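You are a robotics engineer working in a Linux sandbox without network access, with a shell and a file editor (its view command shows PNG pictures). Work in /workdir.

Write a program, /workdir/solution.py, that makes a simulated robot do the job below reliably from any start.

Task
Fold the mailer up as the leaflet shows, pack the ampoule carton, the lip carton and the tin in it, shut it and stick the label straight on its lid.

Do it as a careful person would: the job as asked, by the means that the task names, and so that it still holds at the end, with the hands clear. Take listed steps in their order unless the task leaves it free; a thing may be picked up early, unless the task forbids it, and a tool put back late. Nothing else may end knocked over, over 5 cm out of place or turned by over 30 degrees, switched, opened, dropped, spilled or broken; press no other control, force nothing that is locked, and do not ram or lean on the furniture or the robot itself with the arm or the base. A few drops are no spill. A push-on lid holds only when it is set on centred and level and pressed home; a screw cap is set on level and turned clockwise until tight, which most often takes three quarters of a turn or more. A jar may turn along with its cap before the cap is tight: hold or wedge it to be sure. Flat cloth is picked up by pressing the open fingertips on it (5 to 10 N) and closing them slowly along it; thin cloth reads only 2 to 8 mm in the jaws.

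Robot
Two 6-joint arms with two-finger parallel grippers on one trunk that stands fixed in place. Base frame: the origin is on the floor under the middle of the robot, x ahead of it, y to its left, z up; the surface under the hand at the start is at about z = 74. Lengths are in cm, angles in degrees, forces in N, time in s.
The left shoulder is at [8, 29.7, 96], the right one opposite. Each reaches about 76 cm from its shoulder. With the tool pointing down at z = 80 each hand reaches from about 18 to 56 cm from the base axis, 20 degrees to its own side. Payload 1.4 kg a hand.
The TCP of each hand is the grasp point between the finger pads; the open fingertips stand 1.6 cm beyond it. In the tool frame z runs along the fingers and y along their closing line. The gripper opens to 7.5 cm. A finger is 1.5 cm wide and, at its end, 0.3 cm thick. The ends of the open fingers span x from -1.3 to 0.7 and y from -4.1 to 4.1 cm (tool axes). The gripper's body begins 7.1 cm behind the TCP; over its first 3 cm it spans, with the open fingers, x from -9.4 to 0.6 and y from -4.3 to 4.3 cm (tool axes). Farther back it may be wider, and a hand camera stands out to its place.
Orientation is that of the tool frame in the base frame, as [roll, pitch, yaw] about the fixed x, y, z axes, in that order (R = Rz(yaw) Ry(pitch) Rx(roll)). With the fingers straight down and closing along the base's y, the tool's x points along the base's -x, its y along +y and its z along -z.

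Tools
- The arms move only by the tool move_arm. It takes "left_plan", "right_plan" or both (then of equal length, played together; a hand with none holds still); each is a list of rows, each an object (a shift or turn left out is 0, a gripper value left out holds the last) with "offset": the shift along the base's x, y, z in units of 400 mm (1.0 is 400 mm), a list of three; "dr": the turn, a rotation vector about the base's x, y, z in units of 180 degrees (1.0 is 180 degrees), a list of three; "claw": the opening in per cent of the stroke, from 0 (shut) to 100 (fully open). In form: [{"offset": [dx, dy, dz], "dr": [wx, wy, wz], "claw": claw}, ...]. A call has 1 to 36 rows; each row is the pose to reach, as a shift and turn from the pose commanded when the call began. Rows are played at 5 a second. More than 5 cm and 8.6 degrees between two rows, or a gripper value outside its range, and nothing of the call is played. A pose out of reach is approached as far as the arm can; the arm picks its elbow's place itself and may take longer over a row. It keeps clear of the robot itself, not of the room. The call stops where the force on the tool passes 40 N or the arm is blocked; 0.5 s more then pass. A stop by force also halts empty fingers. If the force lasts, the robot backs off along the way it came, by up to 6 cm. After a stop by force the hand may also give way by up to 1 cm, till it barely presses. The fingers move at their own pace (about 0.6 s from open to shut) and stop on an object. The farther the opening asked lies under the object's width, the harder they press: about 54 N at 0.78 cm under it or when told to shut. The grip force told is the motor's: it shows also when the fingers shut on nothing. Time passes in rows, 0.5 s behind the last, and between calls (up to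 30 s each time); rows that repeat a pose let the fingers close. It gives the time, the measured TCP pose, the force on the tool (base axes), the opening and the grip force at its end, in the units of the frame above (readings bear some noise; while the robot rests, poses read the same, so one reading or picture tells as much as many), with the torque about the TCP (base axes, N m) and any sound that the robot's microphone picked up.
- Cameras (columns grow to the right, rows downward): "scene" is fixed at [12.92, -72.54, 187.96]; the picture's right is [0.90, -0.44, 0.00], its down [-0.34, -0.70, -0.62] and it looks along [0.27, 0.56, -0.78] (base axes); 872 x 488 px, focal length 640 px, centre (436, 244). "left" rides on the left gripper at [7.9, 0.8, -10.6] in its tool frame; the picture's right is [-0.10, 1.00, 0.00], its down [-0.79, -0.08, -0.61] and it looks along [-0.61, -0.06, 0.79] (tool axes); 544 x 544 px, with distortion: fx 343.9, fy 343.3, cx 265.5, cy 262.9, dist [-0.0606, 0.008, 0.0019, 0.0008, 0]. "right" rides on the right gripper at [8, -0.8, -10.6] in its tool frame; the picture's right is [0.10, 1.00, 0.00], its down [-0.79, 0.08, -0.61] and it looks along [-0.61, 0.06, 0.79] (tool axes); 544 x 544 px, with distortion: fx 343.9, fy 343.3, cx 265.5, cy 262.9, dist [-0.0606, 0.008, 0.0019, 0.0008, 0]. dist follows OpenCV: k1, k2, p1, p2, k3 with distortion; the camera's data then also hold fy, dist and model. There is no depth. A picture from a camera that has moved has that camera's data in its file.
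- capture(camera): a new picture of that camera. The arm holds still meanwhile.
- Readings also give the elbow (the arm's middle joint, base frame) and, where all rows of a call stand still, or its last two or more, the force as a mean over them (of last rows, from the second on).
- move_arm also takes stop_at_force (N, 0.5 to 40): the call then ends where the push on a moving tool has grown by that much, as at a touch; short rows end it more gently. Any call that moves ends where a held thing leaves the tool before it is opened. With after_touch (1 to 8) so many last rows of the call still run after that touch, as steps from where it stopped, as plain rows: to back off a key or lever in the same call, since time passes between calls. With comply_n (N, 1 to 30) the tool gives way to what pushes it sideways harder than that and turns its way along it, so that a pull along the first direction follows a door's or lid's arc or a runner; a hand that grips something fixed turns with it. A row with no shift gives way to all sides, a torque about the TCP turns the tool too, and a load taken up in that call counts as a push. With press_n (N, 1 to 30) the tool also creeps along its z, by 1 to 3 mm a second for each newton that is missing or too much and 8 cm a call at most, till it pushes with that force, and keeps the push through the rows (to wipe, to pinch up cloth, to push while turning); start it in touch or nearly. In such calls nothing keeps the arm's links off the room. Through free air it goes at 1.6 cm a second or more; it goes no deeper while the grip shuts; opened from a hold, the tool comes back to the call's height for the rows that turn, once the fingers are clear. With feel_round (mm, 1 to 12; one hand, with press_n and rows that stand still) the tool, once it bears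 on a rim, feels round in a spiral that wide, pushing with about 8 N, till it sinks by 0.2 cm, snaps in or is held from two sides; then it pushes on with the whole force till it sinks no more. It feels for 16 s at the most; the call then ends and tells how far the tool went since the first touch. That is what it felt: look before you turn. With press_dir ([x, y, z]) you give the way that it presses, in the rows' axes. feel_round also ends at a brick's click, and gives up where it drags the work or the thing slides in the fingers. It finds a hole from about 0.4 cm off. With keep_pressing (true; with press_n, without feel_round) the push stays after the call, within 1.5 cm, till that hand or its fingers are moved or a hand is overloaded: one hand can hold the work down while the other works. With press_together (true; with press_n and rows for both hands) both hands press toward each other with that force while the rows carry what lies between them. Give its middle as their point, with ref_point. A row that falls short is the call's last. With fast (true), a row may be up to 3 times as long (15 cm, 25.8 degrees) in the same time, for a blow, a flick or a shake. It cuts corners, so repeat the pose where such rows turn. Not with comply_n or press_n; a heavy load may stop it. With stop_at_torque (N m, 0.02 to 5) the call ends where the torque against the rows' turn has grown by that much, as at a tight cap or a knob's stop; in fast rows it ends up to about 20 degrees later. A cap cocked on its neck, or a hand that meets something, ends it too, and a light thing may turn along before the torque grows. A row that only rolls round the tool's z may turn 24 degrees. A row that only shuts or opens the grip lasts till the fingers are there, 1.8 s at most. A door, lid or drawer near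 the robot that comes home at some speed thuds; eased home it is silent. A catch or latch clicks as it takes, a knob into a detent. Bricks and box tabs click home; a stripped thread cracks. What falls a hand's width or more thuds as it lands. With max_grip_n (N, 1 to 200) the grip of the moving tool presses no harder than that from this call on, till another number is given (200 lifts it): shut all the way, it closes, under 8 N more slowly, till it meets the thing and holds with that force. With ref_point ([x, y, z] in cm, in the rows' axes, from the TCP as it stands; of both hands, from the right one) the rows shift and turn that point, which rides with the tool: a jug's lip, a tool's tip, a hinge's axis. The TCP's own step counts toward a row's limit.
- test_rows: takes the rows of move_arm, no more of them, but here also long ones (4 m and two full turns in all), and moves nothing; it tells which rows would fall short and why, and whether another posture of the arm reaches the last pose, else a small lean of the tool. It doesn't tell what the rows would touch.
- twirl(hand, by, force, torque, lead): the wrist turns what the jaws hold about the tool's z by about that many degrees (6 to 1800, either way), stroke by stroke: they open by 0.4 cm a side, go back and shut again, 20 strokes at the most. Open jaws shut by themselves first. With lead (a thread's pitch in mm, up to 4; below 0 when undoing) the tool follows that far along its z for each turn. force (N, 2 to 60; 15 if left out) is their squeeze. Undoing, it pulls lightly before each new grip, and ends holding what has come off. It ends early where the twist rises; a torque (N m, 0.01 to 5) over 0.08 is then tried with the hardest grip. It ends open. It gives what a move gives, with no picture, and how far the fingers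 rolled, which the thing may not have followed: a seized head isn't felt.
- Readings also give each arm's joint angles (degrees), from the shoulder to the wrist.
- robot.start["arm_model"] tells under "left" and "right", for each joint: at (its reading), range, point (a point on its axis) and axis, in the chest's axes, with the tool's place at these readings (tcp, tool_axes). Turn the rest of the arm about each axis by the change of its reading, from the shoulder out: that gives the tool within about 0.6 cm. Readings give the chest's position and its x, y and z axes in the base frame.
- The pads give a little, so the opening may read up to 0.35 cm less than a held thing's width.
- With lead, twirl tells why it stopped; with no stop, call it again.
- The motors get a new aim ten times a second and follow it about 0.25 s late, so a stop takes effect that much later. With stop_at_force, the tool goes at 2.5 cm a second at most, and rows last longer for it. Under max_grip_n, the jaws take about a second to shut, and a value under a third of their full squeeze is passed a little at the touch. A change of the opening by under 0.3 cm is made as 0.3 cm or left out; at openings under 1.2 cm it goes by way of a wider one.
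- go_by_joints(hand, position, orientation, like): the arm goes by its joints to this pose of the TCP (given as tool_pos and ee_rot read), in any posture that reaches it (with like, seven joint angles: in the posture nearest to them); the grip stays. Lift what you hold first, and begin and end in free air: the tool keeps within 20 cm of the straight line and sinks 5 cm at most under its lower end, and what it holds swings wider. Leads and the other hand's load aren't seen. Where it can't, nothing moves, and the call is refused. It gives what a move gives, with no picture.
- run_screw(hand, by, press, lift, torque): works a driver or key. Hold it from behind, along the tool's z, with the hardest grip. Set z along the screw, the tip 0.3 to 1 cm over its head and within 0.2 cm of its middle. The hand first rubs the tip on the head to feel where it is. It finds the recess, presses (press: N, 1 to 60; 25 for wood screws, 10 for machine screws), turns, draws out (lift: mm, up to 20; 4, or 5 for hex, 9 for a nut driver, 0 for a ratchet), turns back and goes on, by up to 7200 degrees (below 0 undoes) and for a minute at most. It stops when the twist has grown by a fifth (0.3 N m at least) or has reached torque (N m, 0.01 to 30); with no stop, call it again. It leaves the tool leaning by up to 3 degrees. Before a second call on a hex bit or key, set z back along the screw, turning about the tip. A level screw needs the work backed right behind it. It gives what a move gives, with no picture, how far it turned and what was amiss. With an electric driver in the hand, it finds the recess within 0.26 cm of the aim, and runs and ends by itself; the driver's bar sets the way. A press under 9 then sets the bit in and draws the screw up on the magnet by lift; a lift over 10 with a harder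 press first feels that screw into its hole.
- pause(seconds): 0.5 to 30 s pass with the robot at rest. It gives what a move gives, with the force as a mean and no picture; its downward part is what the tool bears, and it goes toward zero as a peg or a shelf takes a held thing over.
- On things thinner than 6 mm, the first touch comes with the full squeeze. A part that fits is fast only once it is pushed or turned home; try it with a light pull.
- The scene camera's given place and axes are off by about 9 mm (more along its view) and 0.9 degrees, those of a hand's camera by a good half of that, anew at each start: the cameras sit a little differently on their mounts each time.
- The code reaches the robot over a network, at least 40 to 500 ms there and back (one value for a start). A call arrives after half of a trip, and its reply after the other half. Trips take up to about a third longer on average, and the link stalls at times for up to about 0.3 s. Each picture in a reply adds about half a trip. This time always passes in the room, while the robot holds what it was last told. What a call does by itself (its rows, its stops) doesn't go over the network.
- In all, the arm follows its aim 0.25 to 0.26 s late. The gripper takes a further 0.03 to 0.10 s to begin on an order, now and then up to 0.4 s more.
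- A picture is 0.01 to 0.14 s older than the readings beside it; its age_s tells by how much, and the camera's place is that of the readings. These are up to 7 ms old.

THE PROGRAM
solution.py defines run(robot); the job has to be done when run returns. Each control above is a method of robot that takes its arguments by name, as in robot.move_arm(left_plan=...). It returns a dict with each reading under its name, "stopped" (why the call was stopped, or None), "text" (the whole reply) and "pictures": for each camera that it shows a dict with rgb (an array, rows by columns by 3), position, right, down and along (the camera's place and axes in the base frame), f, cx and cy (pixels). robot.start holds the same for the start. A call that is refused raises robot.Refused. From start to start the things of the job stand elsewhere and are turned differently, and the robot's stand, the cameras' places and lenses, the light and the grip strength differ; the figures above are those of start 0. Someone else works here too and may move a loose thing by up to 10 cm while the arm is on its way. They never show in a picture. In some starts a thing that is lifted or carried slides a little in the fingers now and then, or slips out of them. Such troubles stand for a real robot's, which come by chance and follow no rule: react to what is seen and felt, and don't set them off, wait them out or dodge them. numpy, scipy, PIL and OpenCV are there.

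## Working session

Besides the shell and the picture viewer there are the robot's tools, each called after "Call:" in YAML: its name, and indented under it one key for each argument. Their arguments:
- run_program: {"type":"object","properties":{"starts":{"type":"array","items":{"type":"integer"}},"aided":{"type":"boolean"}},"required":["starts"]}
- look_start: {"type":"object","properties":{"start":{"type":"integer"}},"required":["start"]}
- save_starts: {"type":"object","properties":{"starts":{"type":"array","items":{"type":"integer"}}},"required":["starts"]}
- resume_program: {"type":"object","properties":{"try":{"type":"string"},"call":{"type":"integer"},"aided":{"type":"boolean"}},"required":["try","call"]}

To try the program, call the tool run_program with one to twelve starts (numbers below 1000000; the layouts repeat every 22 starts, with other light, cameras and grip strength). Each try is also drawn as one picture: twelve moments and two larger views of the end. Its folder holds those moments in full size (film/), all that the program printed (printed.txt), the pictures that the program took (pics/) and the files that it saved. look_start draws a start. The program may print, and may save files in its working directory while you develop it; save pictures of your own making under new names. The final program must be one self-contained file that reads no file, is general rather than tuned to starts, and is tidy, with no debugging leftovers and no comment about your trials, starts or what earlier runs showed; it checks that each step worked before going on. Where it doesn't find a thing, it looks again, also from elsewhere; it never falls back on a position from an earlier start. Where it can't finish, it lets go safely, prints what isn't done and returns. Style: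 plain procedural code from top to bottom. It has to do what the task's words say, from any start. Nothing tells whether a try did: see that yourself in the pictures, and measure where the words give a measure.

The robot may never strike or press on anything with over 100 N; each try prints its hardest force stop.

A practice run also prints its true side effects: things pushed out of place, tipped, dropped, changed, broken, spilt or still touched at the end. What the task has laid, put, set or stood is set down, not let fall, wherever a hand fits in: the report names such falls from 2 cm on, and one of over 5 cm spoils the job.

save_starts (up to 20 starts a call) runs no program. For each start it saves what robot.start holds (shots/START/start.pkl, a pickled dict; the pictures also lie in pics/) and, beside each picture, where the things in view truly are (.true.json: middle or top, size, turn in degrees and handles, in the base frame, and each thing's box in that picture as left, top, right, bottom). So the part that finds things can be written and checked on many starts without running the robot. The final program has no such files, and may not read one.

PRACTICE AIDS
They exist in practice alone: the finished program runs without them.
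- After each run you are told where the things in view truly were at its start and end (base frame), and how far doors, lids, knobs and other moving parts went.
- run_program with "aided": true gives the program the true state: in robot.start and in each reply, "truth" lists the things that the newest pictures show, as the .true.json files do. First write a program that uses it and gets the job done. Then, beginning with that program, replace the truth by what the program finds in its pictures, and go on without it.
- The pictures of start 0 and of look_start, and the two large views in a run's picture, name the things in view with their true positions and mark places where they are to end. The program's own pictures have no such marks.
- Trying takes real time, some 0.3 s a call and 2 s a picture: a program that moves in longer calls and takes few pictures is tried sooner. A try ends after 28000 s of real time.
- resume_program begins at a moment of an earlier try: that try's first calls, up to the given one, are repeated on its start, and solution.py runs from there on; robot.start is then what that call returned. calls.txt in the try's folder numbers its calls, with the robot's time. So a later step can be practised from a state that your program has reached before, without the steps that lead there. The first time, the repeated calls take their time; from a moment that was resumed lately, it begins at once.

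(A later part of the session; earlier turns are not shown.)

```bash
cd /workdir && cat src/40_fold.py
```

```text
# ---------------------------------------------------------------- laying the blank straight

BEST_X = 38
# Inner corners of the blank that face each other, with room for a fingertip of the left and of the right hand.
CORNER_PAIRS = np.array([np.multiply(pair, (side, 1, 1))[::order] for side, order in product((1, -1), (1, -1)) for pair in (
    [(15.7, -6.25, 0), (-15.7, 6.25, 0)], [(9.35, 23.45, 0), (-15.7, -6.25, 0)], [(9.35, 23.45, 0), (0, -12, 0)])])


def cramped(pose, room, us, vs):
    return max(room - room_at(placed(pose, [*product(us, vs, [0])])).min(), 0)


def far_off(pose, hand, place, most):
    return max(length((at(hand, (*place, 0), TOOL_DOWN, pose=pose).p - shoulder(hand))[:2]) - most, 0)


def too_near(pose, least, us, v):
    """By how much these places lie too near the robot's body or the table's edge."""
    return max(max(S.edge + 2.5, least) - placed(pose, [(u, v, 0) for u in us])[:, 0].min(), 0)


def askew(pose):
    return 0.5 * abs(pose[0] - BEST_X) + 0.15 * abs(pose[1]) + 0.15 * abs(pose[2] + 90)


def unfit_for_left_side(pose):
    """A cost for too little room round the blank, and for ears and a side flap that are hard to reach."""
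    return (3 * max(2 - room_at(placed(pose, BLANK_OUTLINE)).min(), 0) + 3 * cramped(pose, 5, [-FLAP_U], (-3, 0, 3))
            + cramped(pose, 3, (18, 23), (6, 11)) + 3 * far_off(pose, 'right', (EAR_U, 10.5), 45.5) + 2 * far_off(pose, 'left', (16, 8.5), 49)
            + 3 * too_near(pose, 30.5, (-EAR_U, EAR_U), -6) + 3 * too_near(pose, 35, [-26], 0) + askew(pose))


def next_pose(goal):
    """Where the next drag should take the blank: nearer to the goal, clear of the other things, on the table."""
    turn = wrap(goal[2] - S.mailer[2])
    if abs(turn) <= 50:
        return np.r_[goal[:2], S.mailer[2] + turn]
    turn /= np.ceil(abs(turn) / 48)

    def cost(pose):
        total = 0.2 * length(pose[:2] - goal[:2]) + 0.1 * awkwardness(drag_tracks(CORNER_PAIRS, pose)).min()
        for share in (0.35, 0.7, 1):
            points = placed(S.mailer + share * (pose - S.mailer), BLANK_OUTLINE)
            total += max(1.5 - room_at(points).min(), 0) + max(S.edge - 9 - points[:, 0].min(), 0) + max(11 - points[:, 0].min(), 0)
        return total
    shifts = np.arange(-10, 10.1, 1.25)
    return min((np.array([goal[0] + dx, goal[1] + dy, S.mailer[2] + turn]) for dx, dy in product(shifts, shifts)), key=cost)


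def drag_tracks(pairs, target):
    """The ways of these pairs of corners over the table, by step, pair and hand."""
    return np.array([placed(pose, pairs) for pose in np.linspace(S.mailer, target, 6)])


def awkwardness(tracks):
    reach = np.maximum(length(tracks[..., :2] - [(37, 14), (37, -14)]) - 5, 0) ** 2 / 10
    off_table = np.maximum(max(S.edge + 2.5, 23.5) - tracks[..., 0], 0)
    blocked = np.maximum(4 - room_at(tracks.reshape(-1, 3)), 0).reshape(reach.shape)
    crossed = np.maximum(12 - (tracks[..., 0, 1] - tracks[..., 1, 1]), 0)
    return (reach + 9 * off_table + 3 * blocked).max(0).sum(1) + 3 * crossed.max(0)


def drag_ways(hand, pair, target, lean, forward, yaw):
    """A shut finger comes down beside the blank, slides into its corner and takes that along, pushing toward the other hand."""
    R, k = tool(lean, forward, yaw), HANDS.index(hand)
    tracks, mirrored = drag_tracks(pair, target), about(Z, -90) * (OUTWARD[hand], 1, 0)
    first, last = (placed(pose, pair[k] + 1.1 * np.sign(pair[k])) for pose in (S.mailer, target))
    ahead, across = np.gradient(tracks[:, k], axis=0) @ mirrored, (tracks[:, 1 - k] - tracks[:, k]) @ mirrored
    squeezes = 4.5 * across / length(across)[:, None] - 4 * Z
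    pushes = squeezes + 2 * ahead / np.maximum(length(ahead), 0.15)[:, None]
    steps = [(first, 9, 0 * Z), (first, 1.5, 0 * Z), (first, 0, 0 * Z), (first, 0, -4 * Z), (tracks[0, k], 0, squeezes[0]),
             *((p, 0, push) for p, push in zip(tracks[:, k], pushes)), (tracks[-1, k], 0, squeezes[-1]), (last, 0.2, 0 * Z), (last, 1, 0 * Z)]
    return [at(hand, (0, 0, dip(R) + z), R, push=push, pose=(*p[:2], -90)) for p, z, push in steps]


def drag(target):
    """The hands take the flat blank between two of its inner corners and slide it to the target pose."""
    pair = CORNER_PAIRS[awkwardness(drag_tracks(CORNER_PAIRS, target)).argmin()]
    postures, other = {}, None
    for hand in HANDS:
        postures[hand] = choose(hand, lambda **posture: drag_ways(hand, pair, target, **posture), obstacles(), other,
                                lean=(5, 12, -3, 20), forward=(5, 12, -3, 20, -10, 28), yaw=(0, 20, 40, 70))
        other = swept(hand, drag_ways(hand, pair, target, **postures[hand]))
    arrive({hand: drag_ways(hand, pair, target, **postures[hand])[0] for hand in HANDS})
    for hand in HANDS:
        look(hand)
    plans = {hand: drag_ways(hand, pair, target, **postures[hand]) for hand in HANDS}
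    together({hand: ways[:2] for hand, ways in plans.items()}, 3, settle=0)
    together({hand: ways[2:4] for hand, ways in plans.items()}, 0.6, settle=0)
    if move({hand: ways[4:] for hand, ways in plans.items()}, 1.0, settle=0):
        S.mailer = target
    together({hand: [shifted(S.aim[hand], 9 * Z)] for hand in HANDS}, 3, settle=0)


def lay_straight(x):
    goal = min((np.array([x, y, -90]) for y in np.arange(-22, 22, 0.5)), key=unfit_for_left_side)
    for tries in range(9):
        if (abs(wrap(goal - S.mailer)) < np.array([0.9, 1.8, 4.5]) * (1 + tries / 8)).all():
            return
        drag(next_pose(goal))
        if not find_mailer([picture(hand) for hand in HANDS]) and not find_mailer(look_from(LOOKOUTS[1:2])):
            raise Failed('the blank was lost from sight')
    raise Failed('the blank could not be laid straight')


# ---------------------------------------------------------------- creasing flaps that lie on the table

def hold_down(hand, places, avoid, sweeps=(), push=(0, 0, -25)):
    """Presses the mailer on the table with the shut fingers, out of the way of the other hand's waypoints."""
    def make(place, lean, forward, turn):
        R = tool(lean, forward, *turn)
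        return [at(hand, (*place, z + CARD + dip(R)), R, push=share * np.array(push)) for z, share in ((9, 0), (1.8, 0), (-0.1, 0), (-0.1, 1))]
    chosen = choose(hand, make, obstacles(sweeps=sweeps), swept(OTHER[hand], avoid), place=places, lean=(20, 30, 10, 40, 48),
                    forward=(10, 0, 20, -10, -20), turn=((0, 0), (0, 45), (0, 90), (0, 20), (-25, 0), (25, 0), (25, 90), (-50, 0)))
    arrive({hand: make(**chosen)[0], OTHER[hand]: avoid[0]})
    look(hand)
    ways = make(**chosen)
    stroke(hand, ways[:2], cm=3, settle=0)
    share = min(14.5 / swept(hand, ways).strain, 1)
    stroke(hand, [ways[2], ways[3]._replace(push=share * ways[3].push)], cm=0.7)


def let_go(hand):
    here = S.aim[hand]
    stroke(hand, [shifted(here, 0.3 * Z), shifted(here, 8.5 * Z)], cm=2.5, settle=0)


# A flap that lies on the table: a point of its hinge, the way it runs from there and how far.
Flap = namedtuple('Flap', 'hinge runs span')


def round_hinge(flap, angle, radius, behind=0.45, lowest=0.5):
    """The place just behind the flap's outer face at this angle and distance from its hinge."""
    c, s = cos_sin(angle)
    place = flap.hinge + flap.runs * (radius * c + behind * s)
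    return place + Z * max(CARD / 2 + radius * s - behind * c, lowest)


def leaning(flap, R, lean):
    return about(np.cross(flap.runs, Z), -lean) @ R


def pry_ways(hand, flap, R, floor=0.0, edge=0.0):
    """The upright finger meets the table beside the flap, pushes on its edge and lifts it by friction."""
    def beside(out, z, inward=0, down=0):
        return at(hand, flap.hinge + flap.runs * (flap.span + 0.3 + out) + z * Z, R, push=-inward * flap.runs - down * Z)
    lift = []
    for angle in np.linspace(0, 48, 4):
        c, s = cos_sin(angle)
        lift.append(at(hand, flap.hinge + flap.runs * (0.3 + edge + flap.span * c) + Z * (floor + 0.3 + flap.span * s), R,
                       push=-7.5 * (c * flap.runs + 0.3 * s * Z)))
    return SimpleNamespace(over=[beside(1.3, 9), beside(1.3, 3)], touch=[beside(1.3, dip(R)), beside(1.3, dip(R) - 0.1, down=6)],
                           push=[beside(1.3, floor, 2, 4), beside(0, floor, 10, 4), beside(0, floor, 7.5, 3)], lift=lift,
                           leave=[beside(0.5, 0.75 * flap.span + 0.5), beside(1.8, 0.6 * flap.span)])


def joined(parts):
    return [way for ways in vars(parts).values() for way in ways]


def pry(hand, flap, R):
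    ways = pry_ways(hand, flap, R)
    stroke(hand, ways.over[1:] + ways.touch, cm=0.8)
    floor = tip_on_mailer(hand)[2]
    stroke(hand, pry_ways(hand, flap, R, floor).push, cm=0.6)
    edge = np.clip((tip_on_mailer(hand) - flap.hinge) @ flap.runs - flap.span - 0.3, -0.8, 0.8)
    DRY or log('floor %.2f edge %.2f' % (floor, edge))
    ways = pry_ways(hand, flap, R, floor, edge)
    stroke(hand, ways.lift, cm=1.6, settle=0)
    stroke(hand, ways.leave + ways.over[1:], cm=2)


def scoop_ways(hand, flap, R, leans, radius, top):
    """The leaning finger gets under the raised edge and carries the flap round its hinge to the top angle."""
    def way(angle, distance, push=(0, 0, 0)):
        tilted = leaning(flap, R, np.interp(angle, (0, 70), leans))
        return at(hand, round_hinge(flap, angle, distance, lowest=dip(tilted) + 0.15), tilted, push=push)
    span = flap.span
    enter = [way(30, span + 3), way(0, span + 1.5), way(0, span - 0.6), way(20, span - 0.9), way(40, span - 1.4)]
    carry = [way(angle, radius) for angle in np.linspace(60, top, 2 + int(top - 60) // 18)]
    if top < 170:
        return SimpleNamespace(enter=enter, carry=carry, leave=[way(top - 25, span), way(top - 40, span + 3)])
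    return SimpleNamespace(enter=enter, carry=carry + [way(top + 3, radius, -4 * Z)],
                           leave=[way(150, radius), way(120, radius), way(95, radius + 0.5), way(72, span + 0.5), way(62, span + 4)])


def crease(hand, name, flap, postures, radius, top, hold_places, guesses, pressed=0.0):
    """Lifts a flap off the table and folds it to the top angle, while the other hand holds the blank down."""
    S.unsure = list(guesses)
    cloud = obstacles(without=[name])
    upright = choose(hand, lambda R: joined(pry_ways(hand, flap, R)), cloud, None, R=postures)['R']
    scoop = choose(hand, lambda R, leans: joined(scoop_ways(hand, flap, R, leans, radius, top)), cloud, None,
                   R=postures, leans=[(45, 45), (35, 40), (25, 35)])
    path = joined(pry_ways(hand, flap, upright)) + joined(scoop_ways(hand, flap, radius=radius, top=top, **scoop))
    hold_down(OTHER[hand], hold_places, path, [{name: angle} for angle in np.arange(90, top + 1, 40)])
    stroke(hand, pry_ways(hand, flap, upright).over, cm=3)
    look(hand, spread=STILL)
    for _ in range(4):
        if edge_height(name) < 1.1:
            pry(hand, flap, upright)
            look(hand, {name: (S.folds[name], 20)})
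    if edge_height(name) < 1.1:
        raise Failed(f'the {name} did not come off the table')
    ways = scoop_ways(hand, flap, radius=radius, top=top, **scoop)
    stroke(hand, ways.enter[:1], cm=3, settle=0)
    stroke(hand, ways.enter[1:] + ways.carry, settle=1 + round(5 * pressed))
    stroke(hand, ways.leave, cm=1.8)
    look(hand, guesses)
    let_go(OTHER[hand])


# Ways to pry up the front wall: the push, and the hand's lean, yaw and forward tilt at first, in between and for the lift.
ROCKING = (8.5, (-3, 14, 8), (28, 14, 8), (28, -4, 20))
WIDE_ROCKING = (9, (-3, 24, 3), (30, 24, 3), (30, -4, 20))
RUBBING = (11, (0, 0, 2), (8, 0, 2), (8, 0, 2))


def front_wall_pry_ways(u, manner=ROCKING, floor=0.0, edge=0.0):
    """The pad of one open finger meets the wall's edge. Rocked on its corner, the finger becomes a ramp under that edge."""
    def way(radius, z, inward, down, posture, gap=6):
        lean, yaw, forward = posture
        R = about(Z, -yaw) @ about(X, forward) @ tool(lean, spin=90)
        place = (u + 0.55 * (1 - cos_sin(lean)[0]), -FLOOR_V - radius, z + 0.5 * abs(R[2, 0]))
        return at('right', place, R, gap, inward * Y - down * Z, finger=-Y)
    push, first, rocked, ramp = manner
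    lift = [way(edge + WALL * c - 0.1, floor - 0.7 + WALL * s, push * (1 - 0.45 * s), -2 * s, ramp, 6 - 3 * s)
            for c, s in map(cos_sin, range(14, 71, 14))]
    return SimpleNamespace(
        over=[way(8.2, 9, 0, 0, rocked), way(8.2, 3, 0, 0, rocked), way(8.2, 1.2, 0, 0, first)], touch=[way(8.2, 0.1, 0, 0, first), way(8.2, 0, 0, 6, first)],
        push=[way(8.2, floor, 2, 4, first), way(6.9, floor, push + 1, 4, first), way(6.9, floor, push, 4, first)],
        rock=[way(WALL + edge, floor, push, 3, posture) for posture in (rocked, ramp)], lift=lift,
        leave=[way(5, 7, 0, 0, ramp, 3.2), way(8.2, 9, 0, 0, rocked)])


def pry_front_wall(u, manner):
    ways = front_wall_pry_ways(u, manner)
    stroke('right', ways.over, cm=3, settle=0)
    stroke('right', ways.touch, cm=0.7)
    floor = tip_on_mailer('right')[2] - ways.touch[1].p[2] + TABLE
    stroke('right', front_wall_pry_ways(u, manner, floor).push, cm=0.6)
    edge = np.clip((S.aim['right'].p - as_true('right', reading('right')).p) @ about(Z, S.mailer[2])[:, 1], -0.8, 0.8)
    DRY or log('floor %.2f edge %.2f' % (floor, edge))
    ways = front_wall_pry_ways(u, manner, floor, edge)
    stroke('right', ways.rock, settle=0)
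    stroke('right', ways.lift, settle=0)
    stroke('right', ways.leave, cm=2)


def front_wall_fold_ways(u, lean, forward):
    """The shut fingers carry the raised wall over until it nearly lies on the floor, so that it springs back to upright."""
    def way(angle, radius=5.0, force=0.0):
        c, s = cos_sin(angle)
        place = round_hinge(Flap(np.array([u, -FLOOR_V, 0]), -Y, WALL), angle, radius)
        return at('right', place, tool(lean, np.interp(radius, (5, 8), (28, forward)), spin=90), push=force * (s * Y + c * Z))
    return SimpleNamespace(enter=[way(50, 12), way(20, 8.5), way(15, 6.5), way(40, 5.8, 3)],
                           carry=[way(angle, force=angle / 20) for angle in (60, 80, 100, 120, 140, 160, 175)] + [way(175, force=15)],
                           leave=[way(175, force=6), way(150, force=4), way(120, force=2), way(95), way(80), way(70, 8), way(70, 11)])


def fold_front_wall():
    """The blank lies either with room for a finger before the wall, or with the wall over the table's edge."""
    parts = S.unsure = ['front wall', 'left front ear', 'right front ear']
    if S.folds['front wall'] < 14:
        lay_straight(S.edge + 9.5 if S.edge >= 27 else max(S.edge + 15.8, 37.3))
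    u = min((2.4, -2.4, 4, -4, -6), key=lambda u: abs(placed(S.mailer, (u, 0, 0))[1] + 2))
    chosen = choose('right', lambda **choice: joined(front_wall_fold_ways(**choice)), obstacles(without=parts), None,
                    u=(u + 4.5,), lean=(28, 20), forward=(18, 10, 3))
    path = joined(front_wall_pry_ways(u)) + joined(front_wall_fold_ways(**chosen))
    hold_down('left', [(-u + side, v) for side, v in ((0, 3.8), (1.5, 4.7))], path, [{'front wall': 90}], (0, -4, -22))
    look('right')
    for manner in (ROCKING, WIDE_ROCKING, RUBBING, ROCKING, RUBBING):
        if S.folds['front wall'] < 14 and abs(wrap(S.mailer[2] + 90)) < 15:
            pry_front_wall(u, manner)
            look('right', {'front wall': (S.folds['front wall'], 15, 33)})
    if S.folds['front wall'] < 14:
        raise Failed('the front wall did not come off the table')
    ways = front_wall_fold_ways(**chosen)
    stroke('right', ways.enter[:2], cm=2.5, settle=0)
    stroke('right', ways.enter[2:] + ways.carry, settle=4)
    stroke('right', ways.leave, cm=1.6)
    look('right', {'front wall': (60, 88), 'left front ear': (-38,), 'right front ear': (0, -38)})
    let_go('left')


def lift_side_flap(hand):
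    flap = Flap(np.array([17.5, 0, 0]), X, FLAP_U - 17.5)
    crease(hand, hand + ' inner wall', flap, [tool(0, forward, yaw) for yaw in (0, 15) for forward in (5, 12, 18)], 5, 85,
           [(3, 0), (5, 0), (1, 0)], {hand + ' outer wall': (8,), hand + ' wall top': (12,), hand + ' inner wall': (0, 15)})


def fold_back_ear(hand):
    flap = Flap(np.array([EAR_U, 8.5, 0]), X, 5.1)
    crease(hand, hand + ' back ear', flap, [tool(0, forward, yaw) for yaw in (0, 15, 25) for forward in (8, 15, 22)], 3.5, 172,
           [(3, 4), (5, 3.5)], {hand + ' back ear': (20, 55, 96)}, pressed=1.5)


# ---------------------------------------------------------------- folding flaps that stand

def lead_round(hand, ways):
    """Goes through waypoints whose push is a mere direction, with the force that the crease is felt to need.

    The hand that holds the mailer pushes against it.
    """
    holder, force = S.aim[OTHER[hand]], 0.0
    for way in ways:
        push = force * way.push
        together({hand: [way._replace(push=push)], OTHER[hand]: [holder._replace(push=holder.push - 0.8 * push * (1, 1, 0))]}, 1.5)
        force = np.clip(felt(hand) @ way.push, 0, 11)


def pinch_fold_ways(hand, hinge, runs, toward, R, radius, start, flat=True):
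    """One open finger leads a standing flap round its hinge; both may then press it flat on the panel it hangs on."""
    def way(angle, push=0.0, behind=0.5, room=1.0):
        c, s = cos_sin(angle)
        height = radius * s - behind * c
        gap = height + room if angle > 95 else radius + room
        return at(hand, hinge + runs * (radius * c + behind * s) + toward * height, R, gap, push * (toward * c - runs * s), toward)

    def off(near):
        return shifted(near, -6.5 * near.R[:, 2])
    first = min(start, 20) - 20
    entry = way(first, behind=1.3, room=2.2)
    parts = SimpleNamespace(enter=[off(entry), entry], carry=[way(angle, 1) for angle in (*np.linspace(first + 30, 90, 7), 105, 120)])
    if flat:
        parts.carry.append(way(135, 1))
        parts.close = [way(145, room=0.15)]
        parts.shut = [at(hand, hinge - 0.75 * radius * runs + 0.15 * toward, R)]
        parts.leave = [way(150, room=0.3), way(130), way(110), way(90, behind=1.0), off(way(90, behind=1.0))]
    else:
        parts.close = [way(100)]
        parts.leave = [way(80), way(55, behind=1.0), off(way(55, behind=1.0))]
    return parts


def pinch_fold(hand, ways, pressed=0.0):
    holder = S.aim[OTHER[hand]]
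    stroke(hand, ways.enter, cm=2.5, settle=0)
    lead_round(hand, ways.carry)
    together({hand: ways.close, OTHER[hand]: [holder]})
    if pressed:
        stroke(hand, ways.shut, settle=round(5 * pressed), max_grip_n=40)


def pinch(hand, name, force=200):
    grip(hand, 0, force, wait=0.2)
    if reading(hand).gap < 0.1:
        raise Failed(f'the {hand} hand missed the {name}')


def hold_front_wall(hand, avoid):
    """Takes the front wall from above, sets it a little short of upright and presses it on the table."""
    def make(u, lean):
        R = about(X, 4) @ tool(lean, spin=90)
        return [at(hand, (u, -FLOOR_V - 0.25, z), R, gap, (0, 0, -down))
                for z, gap, down in ((10, 4, 0), (7, 4, 0), (4.5, 3, 0), (4.5, 0, 0), (4.5, 0, 14))]
    chosen = choose(hand, make, obstacles(without=['front wall']), swept(OTHER[hand], avoid), u=(3.5, 5, 6.2), lean=(15, 25, 35))
    arrive({hand: make(**chosen)[0], OTHER[hand]: avoid[0]})
    look(hand)
    ways = make(**chosen)
    stroke(hand, ways[:3], cm=2.5)
    pinch(hand, 'front wall')
    stroke(hand, ways[4:])


def release(hand, gap=3, back=7):
    stroke(hand, [shifted(S.aim[hand], 0)], settle=0)
    grip(hand, gap)
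    stroke(hand, [shifted(S.aim[hand], back * Z)], cm=2.5, settle=0)


def fold_front_ear(hand):
    name = hand + ' front ear'
    S.unsure = [name, 'front wall']

    def make(lean, forward):
        hinge = np.array([EAR_U + 0.3, -FLOOR_V - 0.15, 2.6])
        return pinch_fold_ways(hand, hinge, X, Y, tool(lean, forward, spin=90), 3.6, S.folds[name])
    chosen = choose(hand, lambda **choice: joined(make(**choice)), obstacles(without=[name, 'front wall']), None,
                    lean=(28, 20, 12), forward=(6, 0))
    hold_front_wall(OTHER[hand], joined(make(**chosen)))
    look(hand)
    ways = make(**chosen)
    pinch_fold(hand, ways, pressed=1.0)
    stroke(hand, ways.leave, max_grip_n=200)
    look(hand, {name: (-30, 10, 50, 92)})
    release(OTHER[hand])
```

```bash
cd /workdir && cat src/45_walls.py src/70_run.py
```

```text
# ---------------------------------------------------------------- the back wall and the double side walls

def back_wall_ways(hand, start, end):
    """The fingers take the standing back ear from above and turn with it round the back wall's hinge."""
    def way(angle, gap=0.0, back_off=0.0):
        R = tool(0, max(angle - start, 2 * back_off))
        pinch = np.array([EAR_U + 0.2, FLOOR_V, CARD / 2]) + about(X, angle) @ (0, 4.9, 2.9)
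        return at(hand, pinch + (1.2 - back_off) * R[:, 2], R, gap)
    return SimpleNamespace(take=[way(start, 4, 7), way(start, 4, 4), way(start, 4)],
                           carry=[way(angle) for angle in np.linspace(start, end, 9)],
                           back=[way(angle) for angle in np.linspace(end, 0.5 * (end - 5), 4)],
                           leave=[way(0.5 * (end - 5), 4), way(0.5 * (end - 5), 4, 7)])


def raise_back_wall(hand):
    """Raises the back wall in two goes, as the wrist cannot turn far enough in one, and keeps hold of it."""
    path = joined(back_wall_ways(hand, S.folds['back wall'], 63)) + joined(back_wall_ways(hand, 27, 86))
    hold_down(OTHER[hand], [(3, -1), (5, -1), (1, -1)], path, [{'back wall': angle} for angle in (30, 60, 75, 88)], (0, 0, -8))
    for end in (63, 86)[int(S.folds['back wall'] > 18):]:
        stroke(hand, back_wall_ways(hand, S.folds['back wall'], end).take[:1], cm=2.5)
        look(hand, {'back wall': (S.folds['back wall'],)}, STILL)
        ways = back_wall_ways(hand, S.folds['back wall'], end)
        stroke(hand, ways.take, cm=2)
        pinch(hand, 'back ear', 40)
        stroke(hand, ways.carry, degrees=5)
        if end < 80:
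            stroke(hand, ways.back)
            grip(hand, 4)
            stroke(hand, ways.leave, cm=2.5)
        S.folds['back wall'] = end if end > 80 else 26
    let_go(OTHER[hand])


def roll_ways(hand, forward):
    """The shut fingers raise the side flap; then one holds the outer wall while the other leads the inner wall down."""
    flap = Flap(np.array([FLOOR_U, -0.7, 0]), X, FLAP_U - FLOOR_U)

    def behind(angle, radius, lean, gap):
        R = tool(lean, forward)
        return at(hand, round_hinge(flap, angle, radius, lowest=1.0), R, gap, finger=Z)

    def astride(outer, inner):
        across = np.array(inner) - outer
        R = tool(np.degrees(np.arctan2(across[1], -across[0])), forward)
        return at(hand, ((outer[0] + inner[0]) / 2, flap.hinge[1], (outer[1] + inner[1]) / 2), R, length(across))
    return SimpleNamespace(
        enter=[behind(25, 18, 45, 0), behind(0, 16, 45, 0), behind(0, 12, 45, 0)],
        carry=[behind(20, 11.3, 50, 0), behind(40, 10.8, 58, 2.5), behind(55, 10.6, 62, 5), behind(72, 10.6, 62, 7.3),
               behind(88, 10.6, 62, 7.3), astride((10.5, 3.6), (7.2, 10.2))],
        roll=[astride((10.45, 3.6), (6.1, 8.8)), astride((10.45, 3.6), (5.7, 7.1)), astride((10.45, 3.6), (6, 5.4)),
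              astride((10.45, 3.4), (6.8, 3.7))])


def seating_way(hand, forward, z, gap, down=0):
    """The fingers lie astride the double wall. Tilted by 45 degrees and low down, they bring the palm onto its top."""
    return at(hand, (FLOOR_U + 0.1 - max(gap, 0.9) / 2, np.interp(forward, (28, 45), (0, 3.3)), z), tool(0, forward), gap, (0, 0, -down))


def roll_side(hand):
    """The palm presses on the rolled wall while the fingers bring its tabs over the floor's slots."""
    parts = [f'{hand} {name}' for name in ('outer wall', 'wall top', 'inner wall', 'front ear', 'back ear')]
    S.unsure = ['back wall', *parts]
    chosen = choose(hand, lambda forward: joined(roll_ways(hand, forward)), obstacles(without=parts), standing(OTHER[hand]),
                    forward=(28, 24, 20, 15))
    travel(hand, roll_ways(hand, **chosen).enter[0])
    look(hand, {name: (S.folds[name],) for name in ('back wall', *parts[3:])})
    ways, clicks = roll_ways(hand, **chosen), S.clicks
    stroke(hand, ways.enter, cm=1.8)
    stroke(hand, ways.carry + ways.roll + [seating_way(hand, chosen['forward'], 2, 3.4), seating_way(hand, chosen['forward'], 2, 1.5)])
    stroke(hand, [seating_way(hand, 45, 2, 1.5)])
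    for down, squeeze in ((18, 30), (23, 18), (28, 200), (28, 14)):
        if S.clicks == clicks:
            stroke(hand, [seating_way(hand, 45, 1.4, 1.5), seating_way(hand, 45, 1.4, 1.5, down)], cm=0.6)
            stroke(hand, [seating_way(hand, 45, 1.4, 0, down)], cm=FULL_GAP, settle=8, max_grip_n=squeeze)
    stroke(hand, [seating_way(hand, 45, 1.5, 0, 6)], max_grip_n=200)
    S.folds.update(zip(parts, (90, 84, 96, 92, 92)))
    if S.clicks == clicks:
        raise Failed(f'the tabs of the {hand} wall did not click home')
    S.latched.append(hand)


def roll_left_side():
    """The right hand holds the back wall up by its ear until the left side wall holds it."""
    S.unsure = ['back wall', 'right back ear']
    raise_back_wall('right')
    stroke('right', [S.aim['right']._replace(push=-9 * Z)])
    roll_side('left')
    stroke('right', [shifted(S.aim['right'], 0)])
    grip('right', 3)
    here = S.aim['right']
    stroke('right', [shifted(here, 3 * Z - 4 * here.R[:, 2]), shifted(here, 8 * Z - 6 * here.R[:, 2])], cm=2)
    release('left')
    look('right', {'back wall': (85,), 'right back ear': (92,)})


def take_side_wall(hand):
    """Pinches a finished side wall from above and presses it on the table."""
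    def make(forward, lean):
        return [at(hand, (FLOOR_U - 0.35, -0.5, z), tool(lean, forward), gap, (0, 0, -down))
                for z, gap, down in ((10.5, 3.4, 0), (7.5, 3.4, 0), (2.8, 3.4, 0), (2.8, 0, 9))]
    walls = [f'{hand} {name}' for name in ('outer wall', 'wall top', 'inner wall', 'front ear', 'back ear')]
    chosen = choose(hand, make, obstacles(without=walls), standing(OTHER[hand]), forward=(28, 24, 20, 34), lean=(0, 5))
    travel(hand, make(**chosen)[0])
    look(hand)
    ways = make(**chosen)
    stroke(hand, ways[:3], cm=2)
    pinch(hand, 'side wall')
    stroke(hand, ways[3:])


def slide_box(hand, target):
    """Slides the mailer toward the target pose by a wall that stands."""
    park(OTHER[hand])
    if hand in S.latched:
        take_side_wall(hand)
    else:
        hold_front_wall(hand, [S.aim[OTHER[hand]]])
    held, turn = S.aim[hand], np.clip(wrap(target[2] - S.mailer[2]), -30, 30)
    target, place = np.r_[target[:2], S.mailer[2] + turn], (held.p - placed(S.mailer, np.zeros(3))) @ about(Z, S.mailer[2])
    stroke(hand, [held._replace(push=-2 * Z), Way(placed(target, place), about(Z, turn) @ held.R, -2 * Z, 0)])
    S.mailer = target
    release(hand)
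    look(hand)


def better_pose(unfit):
    """The pose that suits the next work best, if that is worth sliding the mailer to, or else None."""
    poses = product(np.arange(BEST_X - 3, BEST_X + 6, 1.5), np.arange(-21, 25, 1.5), (-110, -100, -90, -80, -70))
    best = min(map(np.array, poses), key=unfit)
    return best if unfit(S.mailer) > unfit(best) + 4 else None


def unfit_for_right_side(pose):
    """The right hand must pass the feeder when it works on the side flap."""
    return (3 * cramped(pose, 4, (26, 31, 36), (-5, 0, 5, 9)) + 3 * cramped(pose, 2, [-FLOOR_U - 3], (-5, 0, 5))
            + 2 * far_off(pose, 'left', (3, 0), 47) + 3 * too_near(pose, 35.5, (-FLOOR_U, 26), 0) + askew(pose))


def roll_right_side():
    take_side_wall('left')
    roll_side('right')
    release('left')
    release('right')
    look('right')


# ---------------------------------------------------------------- the job

def set_up(robot):
    S.robot, S.reply, S.clicks, S.wariness, S.label_there = robot, robot.start, 0, 0.0, True
    S.aim, S.sent, S.lead, S.places, S.unsure, S.latched, S.packed = {}, {}, {}, {}, [], [], []
    S.error, S.mount, S.cast, S.load = ({hand: value for hand in HANDS} for value in (NO_ERROR, np.zeros(3), np.zeros(2), NO_LOAD))
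    S.doubt = np.diag(np.r_[ARM_SPREAD, ARM_SPREAD, MOVED] ** 2)
    S.mailer, S.folds, S.clutter = np.zeros(3), dict.fromkeys(NAMES[1:], 0.0), np.zeros((0, 3))
    for hand in HANDS:
        start_from_reading(hand, S.reply[hand + '_finger_gap'])


def back_off():
    """Both hands stop pushing, let go and draw back the way that has the most room."""
    S.load = dict.fromkeys(HANDS, NO_LOAD)
    for hand in HANDS:
        start_from_reading(hand, S.sent[hand].gap)
    gaps = {hand: min(reading(hand).gap + 1.8 * (reading(hand).gap > 0.01), FULL_GAP) for hand in HANDS}
    move({hand: [S.aim[hand]._replace(gap=gaps[hand])] for hand in HANDS}, settle=3, max_grip_n=200)
    for hand in sorted(HANDS, key=lambda hand: -S.aim[hand].p[2]):
        here, cloud, other = S.aim[hand], obstacles(), standing(OTHER[hand])

        def crowding(shift):
            arm = swept(hand, [here, shifted(here, shift)])
            return (np.maximum(2 - room_for(arm, cloud, other), 0) ** 2).mean() + 9 * max(-limit_margin(arm.q), 0)
        if here.p[2] < TABLE + 18:
            shifts = [up * Z - back * here.R[:, 2] for up, back in ((9, 0), (5, 5), (2, 9), (0, 10), (5, 0))]
            move({hand: [shifted(here, min(shifts, key=crowding))]}, cm=1.5)


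def fold_next():
    """Takes the next step of folding the box. Tells whether there was one left."""
    if S.folds['front wall'] < 74:
        fold_front_wall()
    elif 'left' not in S.latched:
        goal = better_pose(unfit_for_left_side)
        if goal is not None:
            slide_box('left' if goal[1] + S.mailer[1] > 0 else 'right', goal)
        elif S.folds['right front ear'] < 68:
            fold_front_ear('right')
        elif S.folds['left front ear'] < 68:
            fold_front_ear('left')
        elif edge_height('left inner wall') < 2.2:
            lift_side_flap('left')
        elif S.folds['left back ear'] < 72:
            fold_back_ear('left')
        elif S.folds['right back ear'] < 72:
            fold_back_ear('right')
        else:
            roll_left_side()
    elif 'right' not in S.latched:
        goal = better_pose(unfit_for_right_side)
        if goal is not None:
            slide_box('left', goal)
        elif edge_height('right inner wall') < 2.2:
            lift_side_flap('right')
        else:
            roll_right_side()
    else:
        return False
    return True


def see_through(take_step, most):
    """Takes steps until none is left. After one that fails, the hands let go and the table is looked over anew."""
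    trouble_met, upset = 'it took too many steps', False
    for _ in range(most):
        try:
            if upset:
                back_off()
                survey(S.unsure)
            upset = False
            if not take_step():
                return
        except (Failed, S.robot.Refused) as failure:
            trouble_met, upset = str(failure), True
            print(f'Trying again, as {failure}.')
    raise Failed(trouble_met)
```

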